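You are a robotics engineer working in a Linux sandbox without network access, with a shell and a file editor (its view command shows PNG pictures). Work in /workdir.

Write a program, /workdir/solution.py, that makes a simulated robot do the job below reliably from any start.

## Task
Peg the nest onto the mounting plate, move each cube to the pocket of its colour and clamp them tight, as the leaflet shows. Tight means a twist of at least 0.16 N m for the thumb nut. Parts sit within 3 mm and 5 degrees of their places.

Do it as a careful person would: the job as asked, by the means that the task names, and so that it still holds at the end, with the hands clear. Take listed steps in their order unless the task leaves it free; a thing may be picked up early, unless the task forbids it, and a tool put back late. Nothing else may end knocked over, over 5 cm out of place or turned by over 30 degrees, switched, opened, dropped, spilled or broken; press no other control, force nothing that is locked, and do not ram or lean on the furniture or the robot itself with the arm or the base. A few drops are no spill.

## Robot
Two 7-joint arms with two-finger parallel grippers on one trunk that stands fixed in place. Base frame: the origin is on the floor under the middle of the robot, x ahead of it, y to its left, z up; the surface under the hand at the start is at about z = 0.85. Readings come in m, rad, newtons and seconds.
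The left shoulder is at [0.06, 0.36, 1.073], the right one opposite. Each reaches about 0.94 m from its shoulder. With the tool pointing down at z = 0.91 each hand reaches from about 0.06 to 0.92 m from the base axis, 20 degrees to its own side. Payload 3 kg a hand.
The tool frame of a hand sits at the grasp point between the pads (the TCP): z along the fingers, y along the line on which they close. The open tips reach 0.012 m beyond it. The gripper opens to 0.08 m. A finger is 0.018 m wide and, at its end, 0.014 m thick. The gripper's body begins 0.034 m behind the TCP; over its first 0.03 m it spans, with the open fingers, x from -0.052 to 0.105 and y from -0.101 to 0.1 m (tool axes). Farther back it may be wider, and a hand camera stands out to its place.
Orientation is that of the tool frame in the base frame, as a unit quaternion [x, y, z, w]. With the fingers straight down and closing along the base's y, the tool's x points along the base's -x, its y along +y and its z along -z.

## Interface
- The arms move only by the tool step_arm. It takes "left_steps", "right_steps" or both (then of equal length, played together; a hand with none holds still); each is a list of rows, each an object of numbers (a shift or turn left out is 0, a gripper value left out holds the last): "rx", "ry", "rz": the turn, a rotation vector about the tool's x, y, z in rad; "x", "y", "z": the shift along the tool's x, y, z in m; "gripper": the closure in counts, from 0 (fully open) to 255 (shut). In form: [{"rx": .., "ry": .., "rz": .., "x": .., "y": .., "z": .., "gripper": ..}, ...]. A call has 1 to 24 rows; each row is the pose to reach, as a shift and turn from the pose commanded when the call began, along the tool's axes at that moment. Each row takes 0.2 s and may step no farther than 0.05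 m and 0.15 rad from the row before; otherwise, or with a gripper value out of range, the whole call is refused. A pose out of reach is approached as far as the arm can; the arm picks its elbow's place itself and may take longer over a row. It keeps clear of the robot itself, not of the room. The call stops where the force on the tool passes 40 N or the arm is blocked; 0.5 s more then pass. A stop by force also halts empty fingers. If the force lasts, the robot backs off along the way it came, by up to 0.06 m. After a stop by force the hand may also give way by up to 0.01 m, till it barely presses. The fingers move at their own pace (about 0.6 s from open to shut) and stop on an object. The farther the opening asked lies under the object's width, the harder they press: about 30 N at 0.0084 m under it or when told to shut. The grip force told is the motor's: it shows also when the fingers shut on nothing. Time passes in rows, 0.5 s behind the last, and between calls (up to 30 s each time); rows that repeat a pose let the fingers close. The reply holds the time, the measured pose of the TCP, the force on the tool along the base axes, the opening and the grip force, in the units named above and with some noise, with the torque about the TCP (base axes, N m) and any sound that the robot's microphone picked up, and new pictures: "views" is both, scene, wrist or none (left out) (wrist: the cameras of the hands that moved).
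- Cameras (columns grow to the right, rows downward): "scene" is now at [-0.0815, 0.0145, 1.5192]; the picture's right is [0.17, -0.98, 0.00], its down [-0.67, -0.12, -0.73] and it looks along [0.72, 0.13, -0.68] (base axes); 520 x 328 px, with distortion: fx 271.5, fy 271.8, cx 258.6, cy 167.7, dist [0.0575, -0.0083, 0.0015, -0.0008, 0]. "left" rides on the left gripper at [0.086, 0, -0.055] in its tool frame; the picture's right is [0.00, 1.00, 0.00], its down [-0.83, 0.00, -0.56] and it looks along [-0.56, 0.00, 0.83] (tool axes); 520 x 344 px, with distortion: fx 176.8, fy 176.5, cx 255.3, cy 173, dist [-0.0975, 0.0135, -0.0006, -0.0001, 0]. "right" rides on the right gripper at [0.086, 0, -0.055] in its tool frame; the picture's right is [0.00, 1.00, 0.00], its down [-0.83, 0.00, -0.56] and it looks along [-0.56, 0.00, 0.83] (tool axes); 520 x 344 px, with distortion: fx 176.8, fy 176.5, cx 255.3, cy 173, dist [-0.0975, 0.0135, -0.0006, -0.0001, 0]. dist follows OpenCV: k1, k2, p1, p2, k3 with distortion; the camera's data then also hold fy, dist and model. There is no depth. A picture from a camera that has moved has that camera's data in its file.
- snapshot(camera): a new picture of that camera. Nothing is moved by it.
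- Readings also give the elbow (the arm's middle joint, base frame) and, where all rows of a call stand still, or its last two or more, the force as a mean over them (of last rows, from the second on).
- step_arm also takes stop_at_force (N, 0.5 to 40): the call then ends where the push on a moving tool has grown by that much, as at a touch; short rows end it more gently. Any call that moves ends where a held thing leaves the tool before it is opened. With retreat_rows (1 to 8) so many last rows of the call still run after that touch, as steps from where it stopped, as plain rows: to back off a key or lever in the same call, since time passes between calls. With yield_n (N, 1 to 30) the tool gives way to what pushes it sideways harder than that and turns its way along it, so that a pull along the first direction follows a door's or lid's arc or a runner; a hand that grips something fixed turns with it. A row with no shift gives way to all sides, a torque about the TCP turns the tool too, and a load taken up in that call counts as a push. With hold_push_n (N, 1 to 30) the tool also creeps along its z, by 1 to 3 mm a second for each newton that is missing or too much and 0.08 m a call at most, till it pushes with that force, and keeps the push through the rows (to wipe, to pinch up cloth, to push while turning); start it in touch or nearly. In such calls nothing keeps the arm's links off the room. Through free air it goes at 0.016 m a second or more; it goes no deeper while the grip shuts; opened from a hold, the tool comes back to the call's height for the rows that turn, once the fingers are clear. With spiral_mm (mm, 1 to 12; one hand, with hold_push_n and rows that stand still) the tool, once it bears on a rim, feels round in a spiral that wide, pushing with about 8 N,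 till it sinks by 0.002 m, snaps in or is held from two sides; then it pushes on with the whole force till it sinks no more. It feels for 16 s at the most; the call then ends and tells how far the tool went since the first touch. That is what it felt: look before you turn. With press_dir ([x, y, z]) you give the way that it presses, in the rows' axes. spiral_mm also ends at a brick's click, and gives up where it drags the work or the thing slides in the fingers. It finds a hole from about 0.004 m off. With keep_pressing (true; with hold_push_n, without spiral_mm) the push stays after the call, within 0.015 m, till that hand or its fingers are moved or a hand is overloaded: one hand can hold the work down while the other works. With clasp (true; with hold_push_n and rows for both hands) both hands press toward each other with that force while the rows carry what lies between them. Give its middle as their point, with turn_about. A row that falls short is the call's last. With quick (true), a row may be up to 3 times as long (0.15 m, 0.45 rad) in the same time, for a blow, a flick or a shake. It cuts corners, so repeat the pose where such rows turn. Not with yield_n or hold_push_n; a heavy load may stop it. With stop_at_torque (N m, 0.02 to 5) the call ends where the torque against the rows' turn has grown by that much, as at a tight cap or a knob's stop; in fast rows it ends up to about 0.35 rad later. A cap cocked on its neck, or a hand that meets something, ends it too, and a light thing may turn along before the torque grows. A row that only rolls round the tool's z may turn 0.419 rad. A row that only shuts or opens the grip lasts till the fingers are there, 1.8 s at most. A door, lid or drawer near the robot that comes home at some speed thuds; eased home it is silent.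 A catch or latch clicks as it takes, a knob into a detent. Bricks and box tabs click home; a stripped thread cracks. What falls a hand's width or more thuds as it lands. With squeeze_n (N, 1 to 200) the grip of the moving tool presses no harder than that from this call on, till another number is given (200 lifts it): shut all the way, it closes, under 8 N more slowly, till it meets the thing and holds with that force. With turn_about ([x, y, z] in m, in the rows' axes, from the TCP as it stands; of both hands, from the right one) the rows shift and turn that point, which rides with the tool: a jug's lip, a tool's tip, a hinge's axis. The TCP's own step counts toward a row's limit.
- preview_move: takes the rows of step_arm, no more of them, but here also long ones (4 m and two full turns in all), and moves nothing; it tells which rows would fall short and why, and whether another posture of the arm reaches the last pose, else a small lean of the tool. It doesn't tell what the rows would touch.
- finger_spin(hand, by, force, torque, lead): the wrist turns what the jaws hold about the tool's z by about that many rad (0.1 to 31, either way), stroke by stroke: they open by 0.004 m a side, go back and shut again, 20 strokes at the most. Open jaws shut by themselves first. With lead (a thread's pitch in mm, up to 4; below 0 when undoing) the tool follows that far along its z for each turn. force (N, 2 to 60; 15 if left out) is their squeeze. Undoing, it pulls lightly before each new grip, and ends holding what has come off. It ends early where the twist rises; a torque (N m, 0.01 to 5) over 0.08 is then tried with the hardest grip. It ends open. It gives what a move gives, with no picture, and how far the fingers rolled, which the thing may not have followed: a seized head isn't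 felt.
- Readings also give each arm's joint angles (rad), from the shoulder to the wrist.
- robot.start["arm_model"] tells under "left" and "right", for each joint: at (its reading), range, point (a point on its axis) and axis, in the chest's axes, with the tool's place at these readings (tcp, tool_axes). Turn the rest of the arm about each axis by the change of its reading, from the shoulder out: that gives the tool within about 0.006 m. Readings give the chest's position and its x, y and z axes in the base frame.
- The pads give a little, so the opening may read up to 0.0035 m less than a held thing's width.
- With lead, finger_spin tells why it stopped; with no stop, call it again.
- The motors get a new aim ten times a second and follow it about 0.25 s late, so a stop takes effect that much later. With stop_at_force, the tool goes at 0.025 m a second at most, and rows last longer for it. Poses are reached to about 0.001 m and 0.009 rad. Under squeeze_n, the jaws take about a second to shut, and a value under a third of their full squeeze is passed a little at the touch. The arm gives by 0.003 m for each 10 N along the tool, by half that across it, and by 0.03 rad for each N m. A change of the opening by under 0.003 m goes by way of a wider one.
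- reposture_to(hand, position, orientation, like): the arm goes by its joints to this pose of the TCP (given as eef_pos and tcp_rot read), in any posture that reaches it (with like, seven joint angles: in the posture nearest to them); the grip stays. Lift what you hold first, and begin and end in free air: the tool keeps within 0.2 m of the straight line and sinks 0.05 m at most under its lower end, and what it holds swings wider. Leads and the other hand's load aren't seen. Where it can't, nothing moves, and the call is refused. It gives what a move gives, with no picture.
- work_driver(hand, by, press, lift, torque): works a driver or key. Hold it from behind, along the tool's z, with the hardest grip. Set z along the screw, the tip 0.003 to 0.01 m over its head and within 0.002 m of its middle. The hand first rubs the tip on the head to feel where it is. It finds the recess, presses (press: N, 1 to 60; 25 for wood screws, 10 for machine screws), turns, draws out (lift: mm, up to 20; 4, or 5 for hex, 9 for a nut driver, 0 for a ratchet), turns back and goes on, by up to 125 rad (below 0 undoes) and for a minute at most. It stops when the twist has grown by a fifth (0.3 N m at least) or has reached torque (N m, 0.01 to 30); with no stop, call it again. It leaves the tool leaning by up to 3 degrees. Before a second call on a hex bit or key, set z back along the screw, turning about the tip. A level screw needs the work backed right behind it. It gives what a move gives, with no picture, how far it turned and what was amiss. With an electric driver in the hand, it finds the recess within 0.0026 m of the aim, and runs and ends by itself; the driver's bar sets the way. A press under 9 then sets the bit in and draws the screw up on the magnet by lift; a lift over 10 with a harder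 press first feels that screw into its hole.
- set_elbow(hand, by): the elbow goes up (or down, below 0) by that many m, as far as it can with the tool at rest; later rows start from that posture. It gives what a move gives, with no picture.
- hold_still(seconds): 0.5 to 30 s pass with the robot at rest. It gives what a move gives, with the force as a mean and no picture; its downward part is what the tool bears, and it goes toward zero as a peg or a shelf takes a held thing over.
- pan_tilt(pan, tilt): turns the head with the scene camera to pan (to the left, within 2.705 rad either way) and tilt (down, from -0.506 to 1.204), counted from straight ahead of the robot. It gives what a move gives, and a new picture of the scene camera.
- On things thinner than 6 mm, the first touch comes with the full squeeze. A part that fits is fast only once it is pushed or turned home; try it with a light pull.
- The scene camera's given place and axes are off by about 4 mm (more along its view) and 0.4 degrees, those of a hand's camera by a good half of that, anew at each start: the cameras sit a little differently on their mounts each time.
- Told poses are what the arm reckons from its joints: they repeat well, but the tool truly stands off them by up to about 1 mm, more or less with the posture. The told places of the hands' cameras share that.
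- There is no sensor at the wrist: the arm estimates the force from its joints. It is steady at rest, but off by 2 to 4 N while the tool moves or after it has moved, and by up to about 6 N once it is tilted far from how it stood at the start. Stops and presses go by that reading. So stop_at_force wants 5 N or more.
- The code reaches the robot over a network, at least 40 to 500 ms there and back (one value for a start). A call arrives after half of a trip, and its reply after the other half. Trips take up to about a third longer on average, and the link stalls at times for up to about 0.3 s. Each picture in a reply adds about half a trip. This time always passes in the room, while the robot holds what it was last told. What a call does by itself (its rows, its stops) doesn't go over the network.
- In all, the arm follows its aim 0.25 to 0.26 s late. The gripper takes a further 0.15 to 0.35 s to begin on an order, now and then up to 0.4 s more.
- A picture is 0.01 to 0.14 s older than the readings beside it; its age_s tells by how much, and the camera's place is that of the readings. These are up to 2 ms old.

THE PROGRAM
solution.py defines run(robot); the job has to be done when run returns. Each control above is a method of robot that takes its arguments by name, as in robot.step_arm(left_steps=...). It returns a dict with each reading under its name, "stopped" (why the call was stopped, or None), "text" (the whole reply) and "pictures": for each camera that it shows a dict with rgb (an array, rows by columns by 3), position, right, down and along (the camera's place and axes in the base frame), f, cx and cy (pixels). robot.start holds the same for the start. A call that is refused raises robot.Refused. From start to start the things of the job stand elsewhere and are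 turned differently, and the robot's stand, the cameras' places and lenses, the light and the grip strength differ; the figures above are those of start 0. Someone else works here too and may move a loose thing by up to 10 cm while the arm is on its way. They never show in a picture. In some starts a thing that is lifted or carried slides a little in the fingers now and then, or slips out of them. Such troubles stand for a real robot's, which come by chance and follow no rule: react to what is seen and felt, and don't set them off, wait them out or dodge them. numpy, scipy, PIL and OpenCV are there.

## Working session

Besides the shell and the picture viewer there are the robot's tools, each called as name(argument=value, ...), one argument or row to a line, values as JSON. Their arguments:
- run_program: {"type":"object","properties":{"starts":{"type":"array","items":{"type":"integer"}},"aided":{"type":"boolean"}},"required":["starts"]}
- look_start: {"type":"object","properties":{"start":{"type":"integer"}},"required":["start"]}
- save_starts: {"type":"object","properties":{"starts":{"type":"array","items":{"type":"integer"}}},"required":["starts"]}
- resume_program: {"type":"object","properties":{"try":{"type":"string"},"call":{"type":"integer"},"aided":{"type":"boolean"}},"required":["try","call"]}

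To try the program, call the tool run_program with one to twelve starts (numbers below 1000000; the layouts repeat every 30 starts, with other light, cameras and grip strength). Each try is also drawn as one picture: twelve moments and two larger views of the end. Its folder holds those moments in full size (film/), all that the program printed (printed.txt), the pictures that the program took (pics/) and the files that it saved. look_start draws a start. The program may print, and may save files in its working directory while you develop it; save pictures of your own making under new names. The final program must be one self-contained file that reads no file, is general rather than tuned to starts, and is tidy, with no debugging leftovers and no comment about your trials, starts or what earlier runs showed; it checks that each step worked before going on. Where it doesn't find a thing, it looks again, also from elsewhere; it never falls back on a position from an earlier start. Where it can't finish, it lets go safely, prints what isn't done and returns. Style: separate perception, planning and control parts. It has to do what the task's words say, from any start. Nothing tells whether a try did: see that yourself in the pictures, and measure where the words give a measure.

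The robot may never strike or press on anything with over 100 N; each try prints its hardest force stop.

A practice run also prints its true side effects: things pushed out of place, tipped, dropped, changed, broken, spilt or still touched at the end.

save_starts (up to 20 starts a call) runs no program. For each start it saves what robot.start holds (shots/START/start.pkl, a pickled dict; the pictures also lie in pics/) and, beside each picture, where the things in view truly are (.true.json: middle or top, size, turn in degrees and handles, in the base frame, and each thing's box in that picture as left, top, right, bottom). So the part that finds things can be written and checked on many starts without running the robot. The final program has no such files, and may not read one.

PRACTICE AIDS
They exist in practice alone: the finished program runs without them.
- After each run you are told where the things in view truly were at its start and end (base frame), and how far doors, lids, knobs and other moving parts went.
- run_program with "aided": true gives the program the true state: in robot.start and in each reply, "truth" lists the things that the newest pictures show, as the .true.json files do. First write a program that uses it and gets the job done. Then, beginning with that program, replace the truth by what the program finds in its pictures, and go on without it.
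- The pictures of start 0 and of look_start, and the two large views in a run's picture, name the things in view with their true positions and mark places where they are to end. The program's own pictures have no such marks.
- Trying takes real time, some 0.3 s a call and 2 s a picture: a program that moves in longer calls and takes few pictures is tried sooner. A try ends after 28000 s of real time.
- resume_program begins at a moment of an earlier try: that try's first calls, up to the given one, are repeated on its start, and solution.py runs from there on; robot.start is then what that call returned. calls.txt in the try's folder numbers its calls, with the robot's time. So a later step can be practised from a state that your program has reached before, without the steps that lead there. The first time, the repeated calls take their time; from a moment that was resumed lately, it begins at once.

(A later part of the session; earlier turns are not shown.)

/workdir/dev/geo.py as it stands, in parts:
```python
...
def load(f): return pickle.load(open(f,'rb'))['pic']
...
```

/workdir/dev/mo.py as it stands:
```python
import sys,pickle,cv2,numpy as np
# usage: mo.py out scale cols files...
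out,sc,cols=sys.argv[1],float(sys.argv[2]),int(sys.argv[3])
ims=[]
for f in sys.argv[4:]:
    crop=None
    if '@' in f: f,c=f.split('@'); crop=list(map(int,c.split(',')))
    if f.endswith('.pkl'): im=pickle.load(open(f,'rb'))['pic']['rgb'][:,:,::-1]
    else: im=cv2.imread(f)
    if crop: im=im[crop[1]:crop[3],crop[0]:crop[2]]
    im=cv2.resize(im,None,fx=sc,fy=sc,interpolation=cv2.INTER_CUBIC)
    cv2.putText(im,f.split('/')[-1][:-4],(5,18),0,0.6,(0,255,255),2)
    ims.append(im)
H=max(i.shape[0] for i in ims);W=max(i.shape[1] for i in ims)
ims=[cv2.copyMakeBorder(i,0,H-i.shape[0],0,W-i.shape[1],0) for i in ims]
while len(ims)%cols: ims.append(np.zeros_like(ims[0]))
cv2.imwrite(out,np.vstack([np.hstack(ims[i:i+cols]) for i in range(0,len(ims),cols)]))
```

```bash
cd /workdir && cat tmp/tr.py; python3 tmp/tr.py | cut -c1-260; python3 - <<'E'
import pickle
d=pickle.load(open('runs/007_start30/L2.pkl','rb'))
for t in d['truth']: print(t)
print(d['last']['text'][:1500]); print(list(d['last'].keys()))
E
```

```text
import json,pickle
for s in range(30):
    T={}
    for c in ('scene','left','right'):
        for t in json.load(open(f'shots/{s}/pics/000_{c}.true.json'))['things']:
            T[(t['name'],tuple(t.get('centre',())))]=t
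    d=pickle.load(open(f'shots/{s}/start.pkl','rb'))
    o=[]
    for k,t in sorted(T.items()):
        if 'size' not in t: o.append(str(t)); continue
        n=t['name'].replace('cube fixture ','').replace('nest kit ','').replace(' cube','').replace('cube ','').replace('cross ','').replace('thumb ','')
        o.append(f"{n}({t['centre'][0]:.2f},{t['centre'][1]:.2f},{t['foot_top_z'][0]:.3f},y{t['yaw']:.0f}"+(f",t{t['tilt']}" if t['tilt'] else '')+")")
    print(s,' '.join(o))
0 blue(0.78,-0.09,0.850,y16) blue(0.81,-0.19,0.850,y103) clamp(0.71,0.46,0.854,y19) nest(0.55,0.23,0.849,y113,t2) tray(0.71,0.36,0.850,y-90) red(0.89,-0.22,0.850,y49) nut(0.61,0.36,0.850,y-117) white(0.55,-0.08,0.850,y18)
1 blue(0.72,-0.27,0.850,y-178) blue(0.89,-0.38,0.850,y-41) clamp(0.68,0.41,0.854,y-48) leaflet(0.92,0.14,0.850,y-90) nest(0.65,0.22,0.854,y-162,t1) tray(0.66,0.36,0.850,y-90) red(0.68,-0.14,0.850,y-66) nut(0.53,0.54,0.850,y146) white(0.84,-0.26,0.850,y-107)
2 blue(0.57,-0.22,0.850,y-130) blue(0.69,-0.19,0.850,y-21) clamp(0.72,0.47,0.854,y-48) nest(0.78,0.30,0.855,y94) tray(0.71,0.41,0.850,y-90) red(0.92,-0.27,0.850,y120) nut(0.58,0.39,0.850,y126) white(0.83,-0.28,0.850,y26)
3 blue(0.54,-0.40,0.850,y-72) blue(0.73,-0.39,0.850,y177) clamp(0.72,0.32,0.854,y-48) nest(0.55,0.18,0.850,y3) tray(0.71,0.26,0.850,y-90) red(0.74,-0.24,0.850,y-106) nut(0.58,0.34,0.850,y80) white(0.95,-0.35,0.850,y-16)
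4 blue(0.73,-0.29,0.850,y16) blue(0.81,-0.38,0.850,y-63) clamp(0.68,0.41,0.854,y-48) leaflet(0.92,0.14,0.850,y-90) nest(0.62,0.24,0.855,y7) tray(0.66,0.36,0.850,y-90) red(0.54,-0.28,0.850,y7) nut(0.80,0.39,0.850,y74) white(0.82,-0.20,0.850,y-59)
5 blue(0.58,-0.11,0.850,y-50) blue(0.85,-0.35,0.850,y56) clamp(0.68,0.41,0.854,y-48) nest(0.66,0.27,0.854,y-90) tray(0.66,0.36,0.850,y-90) red(0.78,-0.14,0.850,y107) nut(0.64,0.17,0.850,y-177) white(0.91,-0.19,0.850,y-83)
6 blue(0.53,-0.38,0.850,y15) blue(0.79,-0.26,0.850,y154) clamp(0.66,0.48,0.854,y-48) nest(0.61,0.23,0.855,y-158) tray(0.66,0.36,0.850,y-90) red(0.64,-0.23,0.850,y-156) nut(0.81,0.39,0.850,y123) white(0.97,-0.25,0.850,y156)
7 blue(0.81,-0.40,0.850,y23) blue(0.84,-0.31,0.850,y84) clamp(0.61,0.38,0.850,y-43) leaflet(0.92,-0.06,0.850,y-90) nest(0.54,-0.01,0.855,y-72) {'name': 'feeder power switch', 'centre': [0.97, 0.209, 0.964], 'handles': [[0.967, 0.209, 0.964]], 'moves': 'turns',
8 blue(0.76,-0.27,0.850,y129) blue(0.77,-0.48,0.850,y-53) clamp(0.68,0.32,0.854,y-48) leaflet(0.92,0.04,0.850,y-90) nest(0.57,0.13,0.848,y162,t4) tray(0.66,0.26,0.850,y-90) red(0.56,-0.24,0.850,y148) nut(0.52,0.26,0.850,y-74) white(0.52,-0.47,0.850,y126)
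9 blue(0.55,-0.35,0.850,y-109) blue(0.64,-0.28,0.850,y154) clamp(0.68,0.36,0.854,y-48) leaflet(0.92,0.09,0.850,y-90) nest(0.72,0.17,0.855,y18) tray(0.66,0.31,0.850,y-90) red(0.79,-0.17,0.850,y100) nut(0.54,0.22,0.850,y-58) white(0.76,-0.35,0.850,y-132)
10 blue(0.56,-0.14,0.850,y-116) blue(0.77,-0.18,0.850,y96) clamp(0.67,0.38,0.854,y-48) nest(0.66,0.24,0.854,y-90) {'name': 'feeder power switch', 'centre': [0.97, 0.359, 0.964], 'handles': [[0.967, 0.359, 0.964]], 'moves': 'turns', 'axis': [0.0, 1.0, 0.0], 'pi
11 blue(0.63,-0.56,0.850,y-25) blue(0.93,-0.38,0.850,y165) clamp(0.73,0.29,0.854,y-42) nest(0.71,0.12,0.854,y-90) tray(0.71,0.21,0.850,y-90) red(0.81,-0.23,0.850,y108) nut(0.56,0.24,0.850,y174) white(0.67,-0.35,0.850,y30)
12 blue(0.69,-0.30,0.850,y90) blue(0.84,-0.22,0.850,y4) clamp(0.68,0.32,0.854,y-48) nest(0.66,0.17,0.854,y-90) tray(0.66,0.26,0.850,y-90) red(0.78,-0.50,0.850,y-70) nut(0.54,0.17,0.850,y55) white(0.96,-0.44,0.850,y81)
13 blue(0.67,-0.41,0.850,y-24) blue(0.78,0.01,0.850,y2) clamp(0.68,0.41,0.854,y-48) nest(0.71,0.23,0.855,y-8) tray(0.66,0.36,0.850,y-90) red(0.76,-0.26,0.850,y-153) nut(0.61,0.56,0.850,y-21) white(0.58,-0.13,0.850,y155)
14 blue(0.83,-0.20,0.850,y-5) blue(0.94,-0.37,0.850,y-48) clamp(0.78,0.41,0.854,y-48) nest(0.79,0.21,0.854,y67,t1) tray(0.76,0.36,0.850,y-90) red(0.68,-0.26,0.850,y108) nut(0.66,0.47,0.850,y160) white(0.75,-0.40,0.850,y134)
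15 blue(0.74,-0.10,0.850,y-99) blue(0.91,-0.24,0.850,y36) clamp(0.70,0.49,0.854,y79) leaflet(0.97,0.19,0.850,y-90) nest(0.64,0.27,0.855,y120,t1) tray(0.71,0.41,0.850,y-90) red(0.82,-0.14,0.850,y100) nut(0.83,0.30,0.850,y127) white(0.56,-0.29,0.850,y-95)
16 blue(0.53,-0.19,0.850,y39) blue(0.96,-0.33,0.850,y26) clamp(0.68,0.32,0.854,y-48) nest(0.66,0.17,0.854,y-90) tray(0.66,0.26,0.850,y-90) red(0.68,-0.47,0.850,y57) nut(0.56,0.43,0.850,y-66) white(0.73,-0.38,0.850,y-63)
17 blue(0.76,-0.42,0.850,y124) blue(0.89,-0.31,0.850,y156) clamp(0.69,0.31,0.854,y106) leaflet(0.97,-0.01,0.850,y-90) nest(0.61,0.05,0.855,y93) {'name': 'feeder power switch', 'centre': [1.02, 0.259, 0.964], 'handles': [[1.017, 0.259, 0.964]], 'moves': 'turns'
18 blue(0.72,-0.14,0.850,y-107) blue(0.75,-0.39,0.850,y-24) clamp(0.68,0.36,0.854,y-48) leaflet(0.92,0.09,0.850,y-90) nest(0.60,0.17,0.854,y-140,t1) {'name': 'feeder power switch', 'centre': [0.97, 0.359, 0.964], 'handles': [[0.967, 0.359, 0.964]], 'moves': 't
19 blue(0.60,-0.45,0.850,y72) blue(0.91,-0.31,0.850,y-27) clamp(0.78,0.32,0.854,y-48) nest(0.81,0.12,0.854,y-118,t1) tray(0.76,0.26,0.850,y-90) red(0.98,-0.39,0.850,y22) nut(0.67,0.52,0.845,y94,t17) white(0.74,-0.18,0.850,y-82)
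20 blue(0.54,-0.32,0.850,y-97) blue(0.98,-0.32,0.850,y-89) clamp(0.68,0.41,0.854,y-48) leaflet(0.92,0.14,0.850,y-90) nest(0.61,0.21,0.855,y102) tray(0.66,0.36,0.850,y-90) red(0.65,-0.28,0.850,y-75) nut(0.46,0.39,0.850,y128) white(0.81,-0.28,0.850,y-12)
21 blue(0.78,-0.21,0.850,y94) blue(0.84,-0.29,0.850,y67) clamp(0.68,0.36,0.854,y-48) leaflet(0.92,0.09,0.850,y-90) nest(0.59,0.16,0.855,y10) {'name': 'feeder power switch', 'centre': [0.97, 0.359, 0.964], 'handles': [[0.967, 0.359, 0.964]], 'moves': 'turns', '
22 blue(0.88,-0.29,0.850,y72) blue(0.89,-0.39,0.850,y118) clamp(0.73,0.30,0.854,y-31) nest(0.71,0.12,0.854,y-90) tray(0.71,0.21,0.850,y-90) red(0.59,-0.45,0.850,y-64) nut(0.68,0.02,0.844,y-17,t17) white(0.77,-0.50,0.850,y85)
23 blue(0.92,-0.37,0.850,y107) blue(0.92,-0.24,0.850,y-6) clamp(0.69,0.33,0.854,y28) leaflet(0.97,0.04,0.850,y-90) nest(0.73,0.12,0.855,y-88) {'name': 'feeder power switch', 'centre': [1.021, 0.308, 0.964], 'handles': [[1.017, 0.308, 0.964]], 'moves': 'turns',
24 blue(0.78,-0.33,0.850,y-26) blue(0.86,-0.34,0.850,y176) clamp(0.76,0.39,0.854,y-159) nest(0.80,0.21,0.855,y12) tray(0.76,0.31,0.850,y-90) red(0.64,-0.17,0.850,y56) nut(0.52,0.36,0.844,y128,t18) white(0.82,-0.18,0.850,y-125)
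25 blue(0.75,-0.17,0.850,y-168) blue(0.78,-0.34,0.850,y97) clamp(0.70,0.32,0.854,y117) nest(0.56,0.12,0.849,y-43,t5) tray(0.71,0.31,0.850,y-90) red(0.67,-0.40,0.850,y-174) nut(0.74,0.43,0.854,y160) white(0.89,-0.45,0.850,y-170)
26 blue(0.59,-0.27,0.850,y12) blue(0.96,-0.14,0.850,y-179) clamp(0.72,0.47,0.854,y-48) leaflet(0.97,0.19,0.850,y-90) nest(0.72,0.27,0.854,y39,t1) tray(0.71,0.41,0.850,y-90) red(0.69,-0.27,0.850,y84) nut(0.56,0.26,0.850,y-67) white(0.73,-0.13,0.850,y-91)
27 blue(0.59,-0.27,0.850,y13) blue(0.85,-0.47,0.850,y26) clamp(0.68,0.32,0.854,y-48) nest(0.51,0.07,0.848,y-140,t5) tray(0.66,0.26,0.850,y-90) red(0.48,-0.24,0.850,y-122) nut(0.52,0.33,0.844,y105,t17) white(0.93,-0.28,0.850,y32)
28 blue(0.65,-0.29,0.850,y83) blue(0.83,-0.39,0.850,y-93) clamp(0.68,0.21,0.854,y-48) nest(0.67,0.03,0.855,y164) tray(0.66,0.16,0.850,y-90) red(0.55,-0.59,0.850,y-85) nut(0.50,0.21,0.850,y-161) white(0.76,-0.51,0.850,y169)
29 blue(0.58,-0.18,0.850,y36) blue(0.76,-0.35,0.850,y58) clamp(0.72,0.36,0.854,y-48) leaflet(0.97,0.09,0.850,y-90) nest(0.77,0.18,0.855,y79) {'name': 'feeder power switch', 'centre': [1.02, 0.359, 0.964], 'handles': [[1.017, 0.359, 0.964]], 'moves': 'turns', '
{'name': 'cube nest', 'centre': [0.546, 0.228, 0.903], 'size': [0.132, 0.132, 0.101], 'yaw': 113.0, 'tilt': 2, 'foot_top_z': [0.849, 0.956]}
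{'name': 'blue cube', 'centre': [0.814, -0.188, 0.875], 'size': [0.05, 0.05, 0.05], 'yaw': 103.0, 'tilt': 0, 'foot_top_z': [0.85, 0.9]}
{'name': 'white cube', 'centre': [0.551, -0.079, 0.875], 'size': [0.05, 0.05, 0.05], 'yaw': 18.0, 'tilt': 0, 'foot_top_z': [0.85, 0.9]}
{'name': 'red cube', 'centre': [0.894, -0.218, 0.875], 'size': [0.05, 0.05, 0.05], 'yaw': 49.0, 'tilt': 0, 'foot_top_z': [0.85, 0.9]}
{'name': 'blue cube', 'centre': [0.777, -0.086, 0.875], 'size': [0.05, 0.05, 0.05], 'yaw': 16.0, 'tilt': 0, 'foot_top_z': [0.85, 0.9]}
{'name': 'cross clamp', 'centre': [0.715, 0.46, 0.864], 'size': [0.12, 0.12, 0.02], 'yaw': 19.0, 'tilt': 0, 'foot_top_z': [0.854, 0.874]}
{'name': 'thumb nut', 'centre': [0.606, 0.356, 0.858], 'size': [0.028, 0.027, 0.016], 'yaw': -117.0, 'tilt': 0, 'foot_top_z': [0.85, 0.866]}
{'name': 'nest kit tray', 'centre': [0.71, 0.36, 0.857], 'size': [0.34, 0.17, 0.014], 'yaw': -90.0, 'tilt': 0, 'foot_top_z': [0.85, 0.864]}
{'name': 'cube fixture leaflet', 'centre': [0.97, 0.14, 0.983], 'size': [0.42, 0.193, 0.265], 'yaw': -90.0, 'tilt': 0, 'foot_top_z': [0.85, 1.115]}
time_s: 6.8
left_eef_pos: [0.6405, 0.1696, 1.1501]
left_tcp_rot: [0.0, 1.0, 0.0, 0.0]
left_force: [0.1, -0.3, 0.0]
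left_mean force: [-0.05, 0.08, -0.06]
left_torque: [-0.01, -0.03, 0.0]
left_finger_gap: 0.0801
left_grasp_force: 0.1
left_joint angles: [0.169, 0.157, 0.159, 1.667, -0.026, 1.319, 0.333]
left_elbow: [0.186, 0.3251, 1.372]
right_eef_pos: [0.6807, -0.3002, 1.1495]
right_tcp_rot: [0.0, 1.0, 0.0, 0.0]
right_force: [0.0, -1.6, -0.5]
right_mean force: [-0.32, -1.32, -0.33]
right_torque: [0.15, -0.02, -0.03]
right_finger_gap: 0.0801
right_grasp_force: 0.1
right_joint angles: [0.202, 0.199, -0.119, 1.611, 0.024, 1.333, 0.082]
right_elbow: [0.2022, -0.341, 1.367]
left joints allow a turn about the tool's z of: [4.014, -1.745]
right joints allow a turn about the tool's z of: [1.92, -3.665]
chest position: [0.0001, 0.0001, 1.073]
chest axes: [[1.0, -0.0001, 0.0], [0.0001, 1.0, 0.0], [0.0, 0.0, 1.0]]
head pan, tilt: [0.0, 0.702]
['stopped', 'text', 'time_s', 'left_eef_pos', 'left_tcp_rot', 'left_force', 'left_mean force', 'left_torque', 'left_finger_gap', 'left_grasp_force', 'left_joint angles', 'left_elbow', 'right_eef_pos', 'right_tcp_rot', 'right_force', 'right_mean force', 'right_torque', 'right_finger_gap', 'right_grasp_force', 'right_joint angles', 'right_elbow', "left joints allow a turn about the tool's z of", "right joints allow a turn about the tool's z of", 'chest position', 'chest axes', 'head pan, tilt', 'truth']
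```

```bash
cd /workdir && python3 dev/mo.py tmp/a.png 1.5 2 runs/007_start36/L1.pkl runs/007_start36/L2.pkl runs/007_start36/R1.pkl runs/007_start36/R2.pkl runs/007_start36/S.pkl runs/007_start36/nut0.pkl
```

```text
(no output)
```

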